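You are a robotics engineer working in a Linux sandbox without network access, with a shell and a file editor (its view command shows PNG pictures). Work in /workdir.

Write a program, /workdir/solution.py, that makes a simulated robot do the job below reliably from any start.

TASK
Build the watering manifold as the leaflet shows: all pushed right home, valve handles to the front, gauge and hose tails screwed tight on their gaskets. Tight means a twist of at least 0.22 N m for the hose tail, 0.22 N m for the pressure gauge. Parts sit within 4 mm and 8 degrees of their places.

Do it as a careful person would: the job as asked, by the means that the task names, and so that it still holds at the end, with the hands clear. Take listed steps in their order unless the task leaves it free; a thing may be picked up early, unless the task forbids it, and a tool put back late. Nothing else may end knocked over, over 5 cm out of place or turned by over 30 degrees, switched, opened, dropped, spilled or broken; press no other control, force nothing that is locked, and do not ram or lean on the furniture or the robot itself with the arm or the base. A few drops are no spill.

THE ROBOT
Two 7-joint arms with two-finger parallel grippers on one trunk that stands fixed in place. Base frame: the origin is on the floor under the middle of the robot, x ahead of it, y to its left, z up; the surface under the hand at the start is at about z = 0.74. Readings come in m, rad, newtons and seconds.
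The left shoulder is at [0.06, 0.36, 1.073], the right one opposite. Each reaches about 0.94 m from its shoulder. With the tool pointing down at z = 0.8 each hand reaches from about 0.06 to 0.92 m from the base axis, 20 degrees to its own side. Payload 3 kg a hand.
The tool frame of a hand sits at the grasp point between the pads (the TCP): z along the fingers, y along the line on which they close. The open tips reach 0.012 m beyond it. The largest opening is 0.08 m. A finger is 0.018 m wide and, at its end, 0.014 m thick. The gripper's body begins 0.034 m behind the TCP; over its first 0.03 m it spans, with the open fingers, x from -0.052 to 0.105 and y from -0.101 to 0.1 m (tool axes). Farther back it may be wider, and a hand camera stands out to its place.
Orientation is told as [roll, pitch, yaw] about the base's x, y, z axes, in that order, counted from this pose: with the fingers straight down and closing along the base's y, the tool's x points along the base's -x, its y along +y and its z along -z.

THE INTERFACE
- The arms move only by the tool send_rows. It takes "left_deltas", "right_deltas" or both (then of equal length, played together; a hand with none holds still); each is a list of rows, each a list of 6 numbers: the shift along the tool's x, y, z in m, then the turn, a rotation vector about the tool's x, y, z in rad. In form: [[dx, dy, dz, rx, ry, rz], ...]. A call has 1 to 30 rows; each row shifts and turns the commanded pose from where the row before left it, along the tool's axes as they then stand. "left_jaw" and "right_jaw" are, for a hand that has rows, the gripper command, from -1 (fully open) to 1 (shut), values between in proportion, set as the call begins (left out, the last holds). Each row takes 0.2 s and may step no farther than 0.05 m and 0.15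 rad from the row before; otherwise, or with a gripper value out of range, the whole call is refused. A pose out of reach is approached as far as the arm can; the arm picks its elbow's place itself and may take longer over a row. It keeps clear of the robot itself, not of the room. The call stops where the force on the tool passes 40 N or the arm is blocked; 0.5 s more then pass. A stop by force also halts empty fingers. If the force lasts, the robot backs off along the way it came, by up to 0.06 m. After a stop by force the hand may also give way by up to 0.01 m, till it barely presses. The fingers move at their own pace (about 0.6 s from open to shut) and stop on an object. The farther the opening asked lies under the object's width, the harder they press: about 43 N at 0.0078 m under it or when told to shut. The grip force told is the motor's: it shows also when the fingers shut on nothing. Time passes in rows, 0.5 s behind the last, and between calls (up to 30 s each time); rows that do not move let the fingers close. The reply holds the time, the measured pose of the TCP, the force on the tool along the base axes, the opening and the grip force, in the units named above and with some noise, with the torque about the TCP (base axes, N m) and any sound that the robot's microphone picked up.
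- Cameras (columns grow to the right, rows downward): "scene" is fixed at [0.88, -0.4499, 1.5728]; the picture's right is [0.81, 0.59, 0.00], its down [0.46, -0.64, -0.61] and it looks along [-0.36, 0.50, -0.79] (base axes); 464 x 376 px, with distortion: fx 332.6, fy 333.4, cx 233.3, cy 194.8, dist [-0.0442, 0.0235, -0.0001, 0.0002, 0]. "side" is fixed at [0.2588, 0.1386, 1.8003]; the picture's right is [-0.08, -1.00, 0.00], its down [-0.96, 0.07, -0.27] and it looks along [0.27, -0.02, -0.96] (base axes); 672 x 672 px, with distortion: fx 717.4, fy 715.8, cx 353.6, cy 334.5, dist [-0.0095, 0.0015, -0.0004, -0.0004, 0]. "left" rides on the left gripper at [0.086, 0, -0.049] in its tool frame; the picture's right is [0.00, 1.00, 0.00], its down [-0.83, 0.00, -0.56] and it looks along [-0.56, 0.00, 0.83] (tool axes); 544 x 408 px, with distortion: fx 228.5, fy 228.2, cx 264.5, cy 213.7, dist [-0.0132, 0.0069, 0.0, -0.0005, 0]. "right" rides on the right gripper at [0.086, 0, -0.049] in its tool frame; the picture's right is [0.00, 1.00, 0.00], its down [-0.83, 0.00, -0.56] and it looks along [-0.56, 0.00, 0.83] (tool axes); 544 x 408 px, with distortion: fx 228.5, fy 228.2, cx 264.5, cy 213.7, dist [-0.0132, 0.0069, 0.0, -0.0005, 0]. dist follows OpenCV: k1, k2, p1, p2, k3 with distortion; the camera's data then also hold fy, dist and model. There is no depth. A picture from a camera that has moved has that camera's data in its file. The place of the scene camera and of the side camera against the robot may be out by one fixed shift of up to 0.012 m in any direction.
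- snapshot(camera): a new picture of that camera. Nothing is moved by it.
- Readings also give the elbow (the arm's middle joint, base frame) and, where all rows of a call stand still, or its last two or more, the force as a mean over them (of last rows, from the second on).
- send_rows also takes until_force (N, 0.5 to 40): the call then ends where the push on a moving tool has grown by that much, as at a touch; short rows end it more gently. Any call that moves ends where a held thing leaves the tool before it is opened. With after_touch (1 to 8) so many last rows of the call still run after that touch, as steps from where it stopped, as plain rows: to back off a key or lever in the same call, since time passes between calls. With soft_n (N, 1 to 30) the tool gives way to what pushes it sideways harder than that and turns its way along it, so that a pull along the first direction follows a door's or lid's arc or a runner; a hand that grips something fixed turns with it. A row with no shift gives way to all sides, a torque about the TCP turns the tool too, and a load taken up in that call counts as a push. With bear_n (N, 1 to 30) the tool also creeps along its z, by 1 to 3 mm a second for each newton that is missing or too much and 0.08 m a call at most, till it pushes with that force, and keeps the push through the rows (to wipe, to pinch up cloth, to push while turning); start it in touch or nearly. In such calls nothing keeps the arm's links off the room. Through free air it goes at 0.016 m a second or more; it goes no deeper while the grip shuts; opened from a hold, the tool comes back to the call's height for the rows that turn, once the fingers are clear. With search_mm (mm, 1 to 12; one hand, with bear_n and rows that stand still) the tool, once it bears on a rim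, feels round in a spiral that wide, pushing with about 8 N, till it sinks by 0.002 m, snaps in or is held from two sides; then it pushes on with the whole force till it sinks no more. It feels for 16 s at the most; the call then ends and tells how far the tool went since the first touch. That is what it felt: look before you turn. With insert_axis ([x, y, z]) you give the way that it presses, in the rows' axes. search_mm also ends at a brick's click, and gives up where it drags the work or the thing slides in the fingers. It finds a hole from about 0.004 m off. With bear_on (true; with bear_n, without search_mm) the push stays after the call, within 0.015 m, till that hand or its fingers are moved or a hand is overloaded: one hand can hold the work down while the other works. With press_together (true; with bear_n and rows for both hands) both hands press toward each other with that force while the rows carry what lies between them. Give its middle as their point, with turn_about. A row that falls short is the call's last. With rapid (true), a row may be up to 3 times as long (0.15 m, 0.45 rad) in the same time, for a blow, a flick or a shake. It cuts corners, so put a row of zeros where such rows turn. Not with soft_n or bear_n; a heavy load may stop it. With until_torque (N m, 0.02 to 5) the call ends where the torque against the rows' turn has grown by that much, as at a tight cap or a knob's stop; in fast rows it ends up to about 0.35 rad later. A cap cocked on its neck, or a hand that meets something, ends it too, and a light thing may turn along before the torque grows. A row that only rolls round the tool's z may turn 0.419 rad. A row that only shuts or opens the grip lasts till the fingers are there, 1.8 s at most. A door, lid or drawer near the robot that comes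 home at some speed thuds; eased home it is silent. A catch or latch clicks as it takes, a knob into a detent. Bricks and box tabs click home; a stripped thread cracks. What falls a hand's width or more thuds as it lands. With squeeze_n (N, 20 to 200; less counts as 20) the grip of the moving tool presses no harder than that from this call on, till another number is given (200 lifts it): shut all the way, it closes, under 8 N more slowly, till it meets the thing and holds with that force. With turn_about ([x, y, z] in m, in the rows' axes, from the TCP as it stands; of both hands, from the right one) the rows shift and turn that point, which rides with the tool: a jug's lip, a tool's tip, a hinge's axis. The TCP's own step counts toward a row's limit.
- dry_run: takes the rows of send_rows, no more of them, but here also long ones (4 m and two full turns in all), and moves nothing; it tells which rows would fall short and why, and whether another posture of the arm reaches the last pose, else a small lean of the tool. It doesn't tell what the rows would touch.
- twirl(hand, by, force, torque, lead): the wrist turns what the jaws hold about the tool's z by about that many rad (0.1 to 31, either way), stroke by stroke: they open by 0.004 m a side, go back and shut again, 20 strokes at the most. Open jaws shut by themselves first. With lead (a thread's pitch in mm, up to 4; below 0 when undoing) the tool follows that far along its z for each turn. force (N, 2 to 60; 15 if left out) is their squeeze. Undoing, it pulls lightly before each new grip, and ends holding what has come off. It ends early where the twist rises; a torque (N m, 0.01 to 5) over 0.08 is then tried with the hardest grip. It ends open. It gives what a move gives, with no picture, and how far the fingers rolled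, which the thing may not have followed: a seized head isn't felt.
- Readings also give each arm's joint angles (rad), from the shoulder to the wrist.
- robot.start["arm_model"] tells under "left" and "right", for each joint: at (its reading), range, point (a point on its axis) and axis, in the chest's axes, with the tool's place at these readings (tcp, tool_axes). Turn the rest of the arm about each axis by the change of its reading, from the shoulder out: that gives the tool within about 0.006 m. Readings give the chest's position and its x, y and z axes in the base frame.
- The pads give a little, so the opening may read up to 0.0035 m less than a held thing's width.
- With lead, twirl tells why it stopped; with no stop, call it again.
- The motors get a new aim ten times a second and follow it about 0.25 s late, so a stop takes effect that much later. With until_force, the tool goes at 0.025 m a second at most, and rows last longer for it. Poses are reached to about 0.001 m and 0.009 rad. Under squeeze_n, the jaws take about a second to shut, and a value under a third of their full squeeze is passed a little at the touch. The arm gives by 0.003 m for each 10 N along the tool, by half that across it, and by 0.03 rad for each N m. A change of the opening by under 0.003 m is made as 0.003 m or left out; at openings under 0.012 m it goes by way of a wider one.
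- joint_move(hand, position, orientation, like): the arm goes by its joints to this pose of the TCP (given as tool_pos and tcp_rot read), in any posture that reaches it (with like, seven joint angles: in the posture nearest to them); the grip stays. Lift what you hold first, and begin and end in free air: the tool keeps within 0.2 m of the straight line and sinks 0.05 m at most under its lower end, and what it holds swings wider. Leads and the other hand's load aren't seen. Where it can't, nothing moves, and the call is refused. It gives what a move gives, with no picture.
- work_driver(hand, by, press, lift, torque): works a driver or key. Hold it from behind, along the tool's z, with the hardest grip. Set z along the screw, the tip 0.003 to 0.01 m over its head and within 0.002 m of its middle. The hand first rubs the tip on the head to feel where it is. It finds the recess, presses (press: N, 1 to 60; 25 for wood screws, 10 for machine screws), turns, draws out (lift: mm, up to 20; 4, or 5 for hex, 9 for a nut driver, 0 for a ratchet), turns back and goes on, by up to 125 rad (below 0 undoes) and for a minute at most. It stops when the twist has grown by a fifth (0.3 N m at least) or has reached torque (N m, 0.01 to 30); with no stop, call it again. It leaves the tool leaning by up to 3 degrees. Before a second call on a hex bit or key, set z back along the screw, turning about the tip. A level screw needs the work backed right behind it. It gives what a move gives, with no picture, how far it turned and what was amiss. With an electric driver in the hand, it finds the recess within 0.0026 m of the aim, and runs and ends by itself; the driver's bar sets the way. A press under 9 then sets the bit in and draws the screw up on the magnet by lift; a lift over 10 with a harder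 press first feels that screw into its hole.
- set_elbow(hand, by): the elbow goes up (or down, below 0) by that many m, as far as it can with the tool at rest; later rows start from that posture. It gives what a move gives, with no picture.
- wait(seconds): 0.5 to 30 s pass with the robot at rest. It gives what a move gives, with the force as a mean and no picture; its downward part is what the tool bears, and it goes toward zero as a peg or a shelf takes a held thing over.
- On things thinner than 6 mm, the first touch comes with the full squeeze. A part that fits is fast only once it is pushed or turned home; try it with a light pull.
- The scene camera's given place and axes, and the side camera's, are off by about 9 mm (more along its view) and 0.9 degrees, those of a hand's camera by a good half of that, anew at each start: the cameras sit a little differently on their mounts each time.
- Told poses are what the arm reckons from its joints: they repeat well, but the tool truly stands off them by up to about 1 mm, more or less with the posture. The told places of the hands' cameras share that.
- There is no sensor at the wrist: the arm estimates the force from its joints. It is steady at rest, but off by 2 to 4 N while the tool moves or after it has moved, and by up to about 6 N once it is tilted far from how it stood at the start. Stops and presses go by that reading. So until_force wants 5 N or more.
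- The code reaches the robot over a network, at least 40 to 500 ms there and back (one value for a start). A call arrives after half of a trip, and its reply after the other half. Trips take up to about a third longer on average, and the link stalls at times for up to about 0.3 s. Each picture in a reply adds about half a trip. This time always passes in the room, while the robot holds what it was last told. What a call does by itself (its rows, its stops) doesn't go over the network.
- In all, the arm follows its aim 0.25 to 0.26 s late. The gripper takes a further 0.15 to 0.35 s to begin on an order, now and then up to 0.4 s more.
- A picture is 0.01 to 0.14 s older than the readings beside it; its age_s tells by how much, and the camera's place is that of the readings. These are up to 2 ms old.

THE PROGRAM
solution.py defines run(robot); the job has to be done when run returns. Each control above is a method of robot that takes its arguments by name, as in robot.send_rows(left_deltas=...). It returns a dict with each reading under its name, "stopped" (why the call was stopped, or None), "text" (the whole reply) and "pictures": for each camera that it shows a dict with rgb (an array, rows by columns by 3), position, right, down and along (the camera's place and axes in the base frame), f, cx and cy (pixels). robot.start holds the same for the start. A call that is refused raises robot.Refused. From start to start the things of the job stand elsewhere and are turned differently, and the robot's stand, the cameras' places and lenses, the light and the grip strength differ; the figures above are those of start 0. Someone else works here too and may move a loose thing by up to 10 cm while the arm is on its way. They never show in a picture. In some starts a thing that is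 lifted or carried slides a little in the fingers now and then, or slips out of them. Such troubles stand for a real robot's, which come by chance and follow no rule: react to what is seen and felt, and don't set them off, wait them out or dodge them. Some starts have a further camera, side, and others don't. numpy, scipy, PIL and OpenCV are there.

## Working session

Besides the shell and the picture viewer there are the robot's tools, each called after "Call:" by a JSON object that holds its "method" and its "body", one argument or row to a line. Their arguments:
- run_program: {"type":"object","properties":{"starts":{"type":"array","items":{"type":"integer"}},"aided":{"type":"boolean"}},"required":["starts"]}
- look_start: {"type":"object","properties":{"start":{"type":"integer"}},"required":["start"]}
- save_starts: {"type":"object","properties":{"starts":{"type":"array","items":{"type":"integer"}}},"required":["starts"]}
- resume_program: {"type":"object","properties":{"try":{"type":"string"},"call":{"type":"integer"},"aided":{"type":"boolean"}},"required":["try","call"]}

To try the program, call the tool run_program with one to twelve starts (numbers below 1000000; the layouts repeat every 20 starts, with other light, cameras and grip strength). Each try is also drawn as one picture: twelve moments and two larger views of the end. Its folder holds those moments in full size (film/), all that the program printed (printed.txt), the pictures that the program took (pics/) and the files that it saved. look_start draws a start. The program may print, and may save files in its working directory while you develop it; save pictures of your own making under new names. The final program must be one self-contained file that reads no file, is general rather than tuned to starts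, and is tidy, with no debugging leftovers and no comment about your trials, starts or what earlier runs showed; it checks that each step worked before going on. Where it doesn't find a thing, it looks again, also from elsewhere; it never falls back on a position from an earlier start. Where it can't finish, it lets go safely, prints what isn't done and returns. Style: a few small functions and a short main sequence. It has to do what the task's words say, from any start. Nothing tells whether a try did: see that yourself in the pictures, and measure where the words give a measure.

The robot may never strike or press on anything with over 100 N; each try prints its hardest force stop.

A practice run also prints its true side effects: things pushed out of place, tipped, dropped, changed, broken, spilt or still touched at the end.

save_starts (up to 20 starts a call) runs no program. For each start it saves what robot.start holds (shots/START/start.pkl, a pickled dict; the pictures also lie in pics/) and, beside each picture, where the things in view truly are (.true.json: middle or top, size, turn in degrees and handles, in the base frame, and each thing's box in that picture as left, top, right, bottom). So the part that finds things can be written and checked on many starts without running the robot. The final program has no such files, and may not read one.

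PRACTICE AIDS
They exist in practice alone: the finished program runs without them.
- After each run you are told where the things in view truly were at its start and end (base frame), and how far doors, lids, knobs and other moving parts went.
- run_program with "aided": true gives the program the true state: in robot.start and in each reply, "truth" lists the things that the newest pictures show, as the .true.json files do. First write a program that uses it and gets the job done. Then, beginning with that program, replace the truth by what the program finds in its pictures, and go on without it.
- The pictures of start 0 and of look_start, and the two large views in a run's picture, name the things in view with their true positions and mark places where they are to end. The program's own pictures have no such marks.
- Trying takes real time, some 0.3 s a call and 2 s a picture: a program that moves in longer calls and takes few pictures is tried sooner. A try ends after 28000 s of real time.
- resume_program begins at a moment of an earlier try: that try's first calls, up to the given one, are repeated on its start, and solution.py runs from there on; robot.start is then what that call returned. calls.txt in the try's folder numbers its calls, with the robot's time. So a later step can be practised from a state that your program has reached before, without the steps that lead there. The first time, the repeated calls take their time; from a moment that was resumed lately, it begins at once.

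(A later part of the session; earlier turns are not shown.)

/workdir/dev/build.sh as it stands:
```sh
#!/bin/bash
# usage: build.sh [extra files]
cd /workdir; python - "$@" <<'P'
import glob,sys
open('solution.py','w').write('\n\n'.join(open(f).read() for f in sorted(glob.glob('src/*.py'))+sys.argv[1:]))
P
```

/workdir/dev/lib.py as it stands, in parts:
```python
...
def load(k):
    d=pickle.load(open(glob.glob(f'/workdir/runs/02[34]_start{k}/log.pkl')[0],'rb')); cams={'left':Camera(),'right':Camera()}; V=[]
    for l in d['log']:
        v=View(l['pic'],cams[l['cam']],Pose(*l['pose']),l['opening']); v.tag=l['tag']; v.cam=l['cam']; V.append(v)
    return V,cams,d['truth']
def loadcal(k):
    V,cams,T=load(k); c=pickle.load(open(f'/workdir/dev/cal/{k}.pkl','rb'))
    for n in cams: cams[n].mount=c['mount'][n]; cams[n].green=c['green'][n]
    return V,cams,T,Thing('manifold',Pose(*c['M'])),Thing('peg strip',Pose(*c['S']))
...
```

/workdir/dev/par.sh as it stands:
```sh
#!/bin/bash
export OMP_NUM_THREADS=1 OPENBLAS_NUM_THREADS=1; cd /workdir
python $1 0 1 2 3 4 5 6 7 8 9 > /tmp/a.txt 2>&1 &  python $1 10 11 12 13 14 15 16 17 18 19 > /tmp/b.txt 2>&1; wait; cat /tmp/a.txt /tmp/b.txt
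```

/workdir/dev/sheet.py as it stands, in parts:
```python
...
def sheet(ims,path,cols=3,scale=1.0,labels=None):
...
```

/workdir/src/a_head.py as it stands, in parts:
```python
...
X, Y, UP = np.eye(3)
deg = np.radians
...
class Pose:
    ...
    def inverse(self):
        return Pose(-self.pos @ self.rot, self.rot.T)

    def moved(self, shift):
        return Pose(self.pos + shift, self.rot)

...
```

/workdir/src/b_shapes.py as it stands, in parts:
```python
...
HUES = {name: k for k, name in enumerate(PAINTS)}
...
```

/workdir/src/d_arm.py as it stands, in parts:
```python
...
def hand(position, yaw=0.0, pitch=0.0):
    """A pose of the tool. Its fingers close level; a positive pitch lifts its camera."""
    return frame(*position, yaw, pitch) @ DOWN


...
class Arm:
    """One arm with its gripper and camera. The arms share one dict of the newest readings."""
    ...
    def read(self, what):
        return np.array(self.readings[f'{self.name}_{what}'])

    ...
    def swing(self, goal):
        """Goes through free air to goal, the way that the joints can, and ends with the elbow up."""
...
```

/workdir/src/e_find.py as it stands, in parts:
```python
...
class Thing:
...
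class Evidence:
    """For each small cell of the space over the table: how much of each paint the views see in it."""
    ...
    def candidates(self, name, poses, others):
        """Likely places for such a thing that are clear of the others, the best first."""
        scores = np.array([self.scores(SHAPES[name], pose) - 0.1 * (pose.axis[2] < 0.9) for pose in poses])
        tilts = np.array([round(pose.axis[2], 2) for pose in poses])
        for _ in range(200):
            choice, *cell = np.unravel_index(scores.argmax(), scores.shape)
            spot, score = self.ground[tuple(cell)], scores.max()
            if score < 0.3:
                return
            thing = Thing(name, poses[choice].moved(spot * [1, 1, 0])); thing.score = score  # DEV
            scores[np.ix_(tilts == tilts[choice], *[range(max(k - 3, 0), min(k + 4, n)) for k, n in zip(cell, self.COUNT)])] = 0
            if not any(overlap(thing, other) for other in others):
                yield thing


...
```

```bash
cd /workdir; cat dev/t_cal.py dev/tw2.py dev/ring5.py dev/base1.py dev/sheet.py; ls runs; ls shots | head -50
```

```text
exec(open('/workdir/dev/lib.py').read())
from types import SimpleNamespace as NS
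for k in map(int,sys.argv[1:]):
    V,cams,T=load(k); t0=time.time()
    for c in cams: cams[c].learn_green([v for v in V if v.cam==c and v.tag=='survey'])
    E=Evidence([v for v in V if v.tag=='survey']); t1=time.time()
    (M,sm),=E.find('manifold',[frame(z=TABLE,yaw=deg(a)) for a in range(-20,21,2)],1,[])
    g=np.array(sorted([t['centre'] for t in T if 'gasket' in t['name']],key=lambda c:c[1])); G=g.mean(0); d=g[-1]-g[0]
    (S,ss),=E.find('peg strip',[frame(z=TABLE,yaw=deg(a)) for a in range(-90,90,4)],1,[M])
    s='%2d %.2f %.2f %s %s'%(k,sm,ss,(M.pose.pos[:2]*1000).round(),((S.pose.pos-G)[:2]*1000).round())
    for c in cams:
        t0=time.time(); met=calibrate(NS(camera=cams[c]),[v for v in V if v.cam==c and v.tag=='cal'],[M,S])
        s+=' | met %.2f %s %s %.2f %s'%(met,(cams[c].mount*1000).round(0),(M.pose.pos[:2]*1000).round(1),np.degrees(np.arctan2(M.pose.rot[1,0],M.pose.rot[0,0])),((S.pose.pos-G)[:2]*1000).round(1))
    print(s)
    pickle.dump(dict(mount={c:cams[c].mount for c in cams},green={c:cams[c].green for c in cams},M=(M.pose.pos,M.pose.rot),S=(S.pose.pos,S.pose.rot)),open(f'/workdir/dev/cal/{k}.pkl','wb'))
MX=0.618; SY=[0.2425,0.1475,0.0525,-0.0425]
def run(robot):
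    L=Arm(robot,'left');A=Arm(robot,'right'); Arm.last=robot.wait(seconds=0.5)
    def tr(tag=''):
        T=L.snap(tag)['truth']; o=[]
        for name,z in (('tail',0.93),('yellow',0.88),('gasket',0.9),('riser',0.83)):
            t=[t for t in T if name in t['name'] and np.linalg.norm(np.array(t['centre'])-[MX,SY[2],z])<0.04]
            if t: o.append('%s %s y%d t%d'%(name,t[0]['centre'],t[0]['yaw'],t[0]['tilt']))
        print('   ',' | '.join(o))
    R=rot(0.0); c=np.array([0.392,0.045,0.756]); A.go([0.392,0.045,1.0],R,jaw=0.052); A.go(c+UP*0.05,R); A.go(c); A.jaw(0); A.show('tail')
    A.go(c+UP*0.25); e=np.array([MX,SY[2],0.917+0.016+0.004]); A.go(e+UP*0.06,R); A.go(e,R); A.go(e,R)
    H=rot(0,np.radians(-62)); h=np.array([MX-0.042,SY[2],0.872])
    L.go([0.45,0.15,0.95],H,jaw=0.035); L.go(h-0.05*H[:,2],H); L.show('pre'); L.snap('pre'); L.go(h,H,step=0.01); tr()
    A.go(e-UP*0.012,R,step=0.002,until_force=6); A.show('touch'); tr(); L.jaw(0); L.show('hold'); tr()
    for i in range(8):
        t0=Arm.last['t']; Arm.last=robot.twirl(hand='right',by=6.3,force=20,torque=0.3,lead=1.8); A.show('twirl'); print('   L',Arm.last['left_wrist_force'],Arm.last['left_torque']); tr()
        if Arm.last['stopped']: break
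    print(Arm.last['text'][-600:])
    save()
def run(robot):
    L=Arm(robot,'left');A=Arm(robot,'right'); Arm.last=robot.wait(seconds=0.5)
    A.go(A.p+UP*0.05); A.go([0.45,-0.3,1.05],rot(0))
    c=np.array([0.512,0.116,0.765]); R=rot(np.radians(-4))
    def ser(w,n=5):
        t0=Arm.last['t']; L.jaw(w); o=[]; dt=Arm.last['t']-t0; st=Arm.last['stopped']
        for i in range(n):
            o.append('%.1f/%.1f'%(Arm.last['left_width']*1000,Arm.last['left_grip_force'])); Arm.last=robot.wait(seconds=0.5)
        print('%.2f'%(w*1000),'dt %.1f'%dt,' '.join(o),'STOP' if st else '')
        L.jaw(0.040)
    L.go([0.5,c[1],1.0],R,jaw=0.044)
    for w in (0.0336,0.0335,0.0334,0.0333,0.0332): ser(w)
    L.go(c+UP*0.02,R); L.go(c,R,step=0.006); L.go(c,R)
    for w in (0.034,0.0338,0.0336,0.0335,0.0334,0.0333,0.0332,0.0331,0.033,0.0332,0.0334,0.0336,0.0338,0.034,0.032,0.032,0.0331,0.0331,0.032,0.0336,0.0336,0.032,0.034,0.031,0.0325,0.0325,0.0,0.0336,0.0336): ser(w)
    print(Arm.last['text'])
import numpy as np, pickle, time
from scipy.spatial.transform import Rotation as Rot
np.set_printoptions(precision=4,suppress=True,linewidth=200)
R0=np.diag([-1.,1,-1]); UP=np.array([0,0,1.])
def rot(yaw=0,pitch=0,roll=0):
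    return Rot.from_euler('xyz',[roll,pitch,yaw]).as_matrix()@R0
LOG=[]
class Arm:
    last=None
    def __init__(s,robot,name):
        s.r=robot; s.n=name; Arm.last=robot.start
    @property
    def p(s): return np.array(Arm.last[s.n+'_tool_pos'])
    @property
    def R(s): return Rot.from_euler('xyz',Arm.last[s.n+'_tcp_rot']).as_matrix()@R0
    def send(s,rows,jaw=None,**kw):
        a={s.n+'_deltas':[[float(v) for v in r] for r in rows]}
        if jaw is not None: a[s.n+'_jaw']=float(np.clip(1-jaw/0.04,-1,1))
        Arm.last=s.r.send_rows(**a,**kw); return Arm.last
    def go(s,p,R=None,jaw=None,step=0.04,fine=False,**kw):
        R=s.R if R is None else R; p=np.array(p,float)
        w=Rot.from_matrix(s.R.T@R).as_rotvec()
        n=max(1,int(np.ceil(max(np.linalg.norm(p-s.p)/step,np.linalg.norm(w)/0.14))))
        rows=[];Rc=s.R
        for i in range(n):
            rows.append(list(Rc.T@(p-s.p)/n)+list(w/n)); Rc=Rc@Rot.from_rotvec(w/n).as_matrix()
        for i in range(0,n,30): s.send(rows[i:i+30],jaw,**kw)
        e=s.p-p
        if Arm.last['stopped'] or np.linalg.norm(e)>0.005: s.show('GO',p)
        elif fine:
            for k in range(2):
                s.go(p,R)
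            pass
    def jaw(s,w,**kw):
        s.send([[0]*6],w,**kw)
    def show(s,tag,*a):
        r=Arm.last
        extra={k:v for k,v in r.items() if not k.startswith(('left_','right_','chest','text','truth','pictures','stopped','left joints','right joints')) and k!='t'}
        extra.pop('stops so far',0); print(tag,*a,'t',r['t'],'p',s.p,'rot',r[s.n+'_tcp_rot'],'F',r[s.n+'_wrist_force'],'T',r[s.n+'_torque'],'w',r[s.n+'_width'],r[s.n+'_grip_force'],(r['stopped'] or '').replace('; the commanded pose is now the measured one',' [sync]'),extra or '')
    def snap(s,tag=''):
        r=s.r.snapshot(camera=s.n); LOG.append(dict(tag=tag,cam=s.n,pic=r['pictures'][s.n],truth=r.get('truth'),read={k:v for k,v in Arm.last.items() if k not in('text','pictures','truth')})); return r
    def truth(s,name,near=None):
        T=[t for t in s.r.snapshot(camera='side')['truth'] if name in t['name']]
        if near is not None: T=[min(T,key=lambda t:np.linalg.norm(np.array(t['centre'][:2])-near[:2]))]
        for t in T: print('   TRUTH',t['name'],t['centre'],t['yaw'],t['tilt'])
        return T
def save(): pickle.dump(LOG,open('log.pkl','wb'))
import cv2,numpy as np
def sheet(ims,path,cols=3,scale=1.0,labels=None):
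    ims=[cv2.resize(i,None,fx=scale,fy=scale,interpolation=cv2.INTER_CUBIC if scale>1 else cv2.INTER_AREA) if scale!=1 else i.copy() for i in ims]
    h=max(i.shape[0] for i in ims);w=max(i.shape[1] for i in ims)
    rows=-(-len(ims)//cols)
    out=np.zeros((rows*h,cols*w,3),np.uint8)
    for k,i in enumerate(ims):
        i=np.ascontiguousarray(i)
        cv2.putText(i,str(labels[k] if labels else k),(4,18),0,0.6,(255,255,0),2)
        out[k//cols*h:k//cols*h+i.shape[0],k%cols*w:k%cols*w+i.shape[1]]=i
    cv2.imwrite(path,out[...,::-1])
002_start4
003_start0
004_start0
005_start0
006_start0
007_start0
008_start0
009_start0
010_start0
011_start0
012_start13
013_start13
014_start13
015_start0
015_start4
016_start4
017_start0
018_start0
019_start0
020_start0
021_start0
022_start0
022_start1
022_start2
022_start3
022_start4
022_start5
022_start6
022_start7
022_start8
022_start9
023_start0
023_start1
023_start2
023_start3
023_start4
023_start5
023_start6
023_start7
023_start8
023_start9
024_start10
024_start11
024_start12
024_start13
024_start14
024_start15
024_start16
024_start17
024_start18
024_start19
0
1
10
11
12
13
14
15
16
17
18
19
2
3
4
5
6
7
8
9
```

View /workdir/start0/pics/000_scene.png

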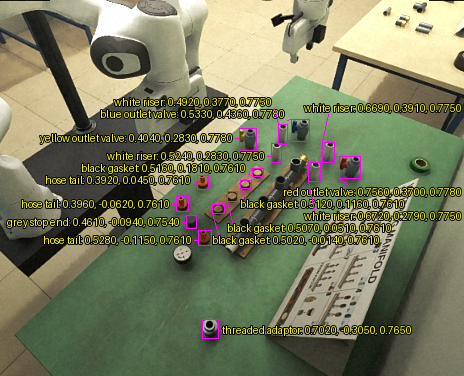

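```bash
cd /workdir; cat > dev/hold1.py <<'E'
np.set_printoptions(precision=2,suppress=True,linewidth=200)
def run(robot):
    R=dict(robot.start); L,A=arms=[Arm(robot,'left',R),Arm(robot,'right',R)]
    def park(a): a.swing(hand([0.33,0.56*a.side,1.08]))
    for a in arms: park(a)
    def dry(a,poses):
        steps=[p.inverse()@q for p,q in zip([a.aim]+poses,poses)]
        rows=[np.r_[s.pos,Rotation.from_matrix(s.rot).as_rotvec()].tolist() for s in steps]
        return robot.dry_run(**{a.name+'_deltas':rows})
    a=L; a.swing(hand([0.40,0.25,1.1]))
    first=True
    for x in (0.518,0.568,0.618,0.668):
        s='%.3f '%x
        for y in (-0.15,-0.1,-0.05,0,0.05,0.1,0.15,0.2,0.25,0.3):
            h=hand([x-0.043,y,0.862],0,deg(-62))
            r=dry(a,[hand([x-0.1,y,1.05],0,deg(-62)),h.moved(-0.05*h.axis),h])
            if first or (y==0.3 and x==0.518): print({k:v for k,v in r.items() if not k.startswith(('left_','right_','chest','truth'))}); first=False
            s+=' | '+r['text'][:60].replace('\n',' ')
        print(s)
E
dev/build.sh dev/hold1.py
```

```text
(no output)
```

Call:
{"method": "run_program", "body": {
  "starts": [0]
}}

```text
start 0: the program ran to its end; ended at 11 s after 43 calls; force stops 0; side effects: none; picture: runs/025_start0/film.png
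truly, at the start (base frame, m): white riser middle [0.524, 0.283, 0.775], turned 79.0 degrees; red outlet valve middle [0.756, 0.37, 0.778], turned -83.0 degrees; black gasket middle [0.516, 0.181, 0.761], turned -94.0 degrees; white riser middle [0.669, 0.391, 0.775], turned -35.0 degrees; blue outlet valve middle [0.533, 0.436, 0.778], turned -83.0 degrees; black gasket middle [0.512, 0.116, 0.761], turned -94.0 degrees; white riser middle [0.672, 0.279, 0.775], turned 74.0 degrees; yellow outlet valve middle [0.404, 0.283, 0.778], turned -81.0 degrees; black gasket middle [0.507, 0.051, 0.761], turned -94.0 degrees; white riser middle [0.492, 0.377, 0.775], turned -22.0 degrees; threaded adaptor middle [0.702, -0.305, 0.765], turned -90.0 degrees; black gasket middle [0.502, -0.014, 0.761], turned -94.0 degrees; grey stop end middle [0.461, -0.094, 0.754], turned 76.0 degrees; hose tail middle [0.392, 0.045, 0.761], turned -66.0 degrees; hose tail middle [0.528, -0.115, 0.761], turned -66.0 degrees; hose tail middle [0.396, -0.062, 0.761], turned -96.0 degrees
truly, at the end (base frame, m): white riser middle [0.524, 0.283, 0.775], turned 79.0 degrees; red outlet valve middle [0.756, 0.37, 0.778], turned -83.0 degrees; black gasket middle [0.516, 0.181, 0.761], turned -94.0 degrees; white riser middle [0.669, 0.391, 0.775], turned -35.0 degrees; blue outlet valve middle [0.533, 0.436, 0.778], turned -83.0 degrees; black gasket middle [0.512, 0.116, 0.761], turned -94.0 degrees; white riser middle [0.672, 0.279, 0.775], turned 74.0 degrees; yellow outlet valve middle [0.404, 0.283, 0.778], turned -81.0 degrees; black gasket middle [0.507, 0.051, 0.761], turned -94.0 degrees; white riser middle [0.492, 0.377, 0.775], turned -22.0 degrees; threaded adaptor middle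 [0.702, -0.305, 0.765], turned -90.0 degrees; black gasket middle [0.502, -0.014, 0.761], turned -94.0 degrees; grey stop end middle [0.461, -0.094, 0.754], turned 76.0 degrees; hose tail middle [0.392, 0.045, 0.761], turned -66.0 degrees; hose tail middle [0.528, -0.115, 0.761], turned -66.0 degrees; hose tail middle [0.396, -0.062, 0.761], turned -96.0 degrees
{'stopped': None, 'text': 'every row is in reach', 'every row is in reach': '', 'pictures': {}}
{'stopped': None, 'text': "left hand would fall short: row 2, 3 (row 2: the arm would meet the robot's body; short by 0.124 m and 0.0 rad; no clear posture reaches the last pose from here; it does with the tool turned by [-0.087, 0.192, -0.157] rad about the base axes)", 'left hand would fall short': "row 2, 3 (row 2: the arm would meet the robot's body; short by 0.124 m and 0.0 rad; no clear posture reaches the last pose from here; it does with the tool turned by [-0.087, 0.192, -0.157] rad about the base axes)", 'pictures': {}}
0.518  | every row is in reach | every row is in reach | every row is in reach | every row is in reach | every row is in reach | every row is in reach | left hand would fall short: row 3 (row 3: the arm would meet | left hand would fall short: row 3 (row 3: the arm would meet | left hand would fall short: row 3 (row 3: the arm would meet | left hand would fall short: row 2, 3 (row 2: the arm would m
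0.568  | every row is in reach | every row is in reach | every row is in reach | every row is in reach | every row is in reach | every row is in reach | every row is in reach | every row is in reach | every row is in reach | left hand would fall short: row 2, 3 (row 2: joint 2, 5 at i
0.618  | every row is in reach | every row is in reach | every row is in reach | every row is in reach | every row is in reach | every row is in reach | every row is in reach | every row is in reach | every row is in reach | left hand would fall short: row 3 (row 3: joint 5, 7 at its 
0.668  | every row is in reach | every row is in reach | every row is in reach | every row is in reach | every row is in reach | every row is in reach | every row is in reach | every row is in reach | every row is in reach | every row is in reach
```

```bash
cd /workdir; cat > dev/hold1.py <<'E'
np.set_printoptions(precision=2,suppress=True,linewidth=200)
def run(robot):
    R=dict(robot.start); L,A=arms=[Arm(robot,'left',R),Arm(robot,'right',R)]
    def park(a): a.swing(hand([0.33,0.56*a.side,1.08]))
    for a in arms: park(a)
    def dry(a,poses):
        steps=[p.inverse()@q for p,q in zip([a.aim]+poses,poses)]
        rows=[np.r_[s.pos,Rotation.from_matrix(s.rot).as_rotvec()].tolist() for s in steps]
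        t=robot.dry_run(**{a.name+'_deltas':rows})['text']
        return '.' if t.startswith('every') else 'B' if 'body' in t else 'J' if 'joint' in t else 'x'
    for a in arms:
        a.swing(hand([0.45,0.25*a.side,1.1]))
        for x in (0.518,0.668):
            s='%s %.3f '%(a.name,x)
            for yaw in (-0.25,0,0.25):
                for y in (-0.1,0,0.05,0.1,0.15,0.2,0.25,0.3):
                    h=hand([x-0.043,y,0.862],yaw,deg(-62)); p=h.moved(-0.05*h.axis)
                    s+=dry(a,[p.moved(UP*0.17-X*0.02),p,h])
                s+='  '
            s+=' adaptor '
            for yaw in (0.25,0.6,1.0,1.5):
                for y in (-0.2,-0.1,0):
                    h=hand([x,y,0.852],yaw,deg(-70)); p=h.moved(-0.05*h.axis)
                    s+=dry(a,[p.moved(UP*0.17-X*0.02),p,h])
                s+='  '
            print(s)
        park(a)
E
dev/build.sh dev/hold1.py
```

```text
(no output)
```

Call:
{"method": "run_program", "body": {
  "starts": [0],
  "aided": true
}}

```text
start 0: the program ran to its end; ended at 23 s after 150 calls; force stops 0; side effects: none; picture: runs/026_start0/film.png
truly, at the start (base frame, m): white riser middle [0.524, 0.283, 0.775], turned 79.0 degrees; red outlet valve middle [0.756, 0.37, 0.778], turned -83.0 degrees; black gasket middle [0.516, 0.181, 0.761], turned -94.0 degrees; white riser middle [0.669, 0.391, 0.775], turned -35.0 degrees; blue outlet valve middle [0.533, 0.436, 0.778], turned -83.0 degrees; black gasket middle [0.512, 0.116, 0.761], turned -94.0 degrees; white riser middle [0.672, 0.279, 0.775], turned 74.0 degrees; yellow outlet valve middle [0.404, 0.283, 0.778], turned -81.0 degrees; black gasket middle [0.507, 0.051, 0.761], turned -94.0 degrees; white riser middle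 [0.492, 0.377, 0.775], turned -22.0 degrees; threaded adaptor middle [0.702, -0.305, 0.765], turned -90.0 degrees; black gasket middle [0.502, -0.014, 0.761], turned -94.0 degrees; grey stop end middle [0.461, -0.094, 0.754], turned 76.0 degrees; hose tail middle [0.392, 0.045, 0.761], turned -66.0 degrees; hose tail middle [0.528, -0.115, 0.761], turned -66.0 degrees; hose tail middle [0.396, -0.062, 0.761], turned -96.0 degrees
truly, at the end (base frame, m): white riser middle [0.524, 0.283, 0.775], turned 79.0 degrees; red outlet valve middle [0.756, 0.37, 0.778], turned -83.0 degrees; black gasket middle [0.516, 0.181, 0.761], turned -94.0 degrees; white riser middle [0.669, 0.391, 0.775], turned -35.0 degrees; blue outlet valve middle [0.533, 0.436, 0.778], turned -83.0 degrees; black gasket middle [0.512, 0.116, 0.761], turned -94.0 degrees; white riser middle [0.672, 0.279, 0.775], turned 74.0 degrees; yellow outlet valve middle [0.404, 0.283, 0.778], turned -81.0 degrees; black gasket middle [0.507, 0.051, 0.761], turned -94.0 degrees; white riser middle [0.492, 0.377, 0.775], turned -22.0 degrees; threaded adaptor middle [0.702, -0.305, 0.765], turned -90.0 degrees; black gasket middle [0.502, -0.014, 0.761], turned -94.0 degrees; grey stop end middle [0.461, -0.094, 0.754], turned 76.0 degrees; hose tail middle [0.392, 0.045, 0.761], turned -66.0 degrees; hose tail middle [0.528, -0.115, 0.761], turned -66.0 degrees; hose tail middle [0.396, -0.062, 0.761], turned -96.0 degrees
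left 0.518 ....BJJJ  ....BBBB  ......B.   adaptor ...  ...  x..  xx.  
left 0.668 .....J..  ........  ........   adaptor ...  x..  xx.  xxx  
right 0.518 .......x  ........  ........   adaptor JJ.  .JJ  ...  ...  
right 0.668 .......x  ........  ........   adaptor JJ.  ..J  ...  ...
```

```bash
cd /workdir; python - <<'E'
import re
s=open('src/e_find.py').read()
s=s.replace('''        """Likely places for such a thing that are clear of the others, the best first."""''','''        """Likely places for such a thing that are clear of the others, with their scores, the best first."""''')
s=s.replace("thing = Thing(name, poses[choice].moved(spot * [1, 1, 0])); thing.score = score  # DEV","thing = Thing(name, poses[choice].moved(spot * [1, 1, 0]))")
s=s.replace("                yield thing\n","                yield score, thing\n")
open('src/e_find.py','w').write(s)
E
cat > dev/t_map.py <<'E'
exec(open('/workdir/dev/lib.py').read())
ims=[]
for k in map(int,sys.argv[1:]):
    V,cams,T,M,S=loadcal(k); V=[v for v in V if v.tag in('survey',)]
    E=Evidence(V); R=E.RIM; b=E.paint[HUES['table'],:,R:-R,R:-R]
    bare=b>0.5; h=np.where(bare.any(0),bare.argmax(0),30)
    im=cv2.applyColorMap((h*8).astype(np.uint8),cv2.COLORMAP_JET)[::-1,::-1,::-1]
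    pickle.dump(im,open(f'/tmp/map{k}.pkl','wb'))
E
dev/par.sh dev/t_map.py; python - <<'E'
import sys,pickle; sys.path.insert(0,'/workdir/dev')
from sheet import sheet
sheet([pickle.load(open(f'/tmp/map{k}.pkl','rb')) for k in range(20)],'/workdir/v/a.png',4,1.2)
E
```

```text
(no output)
```

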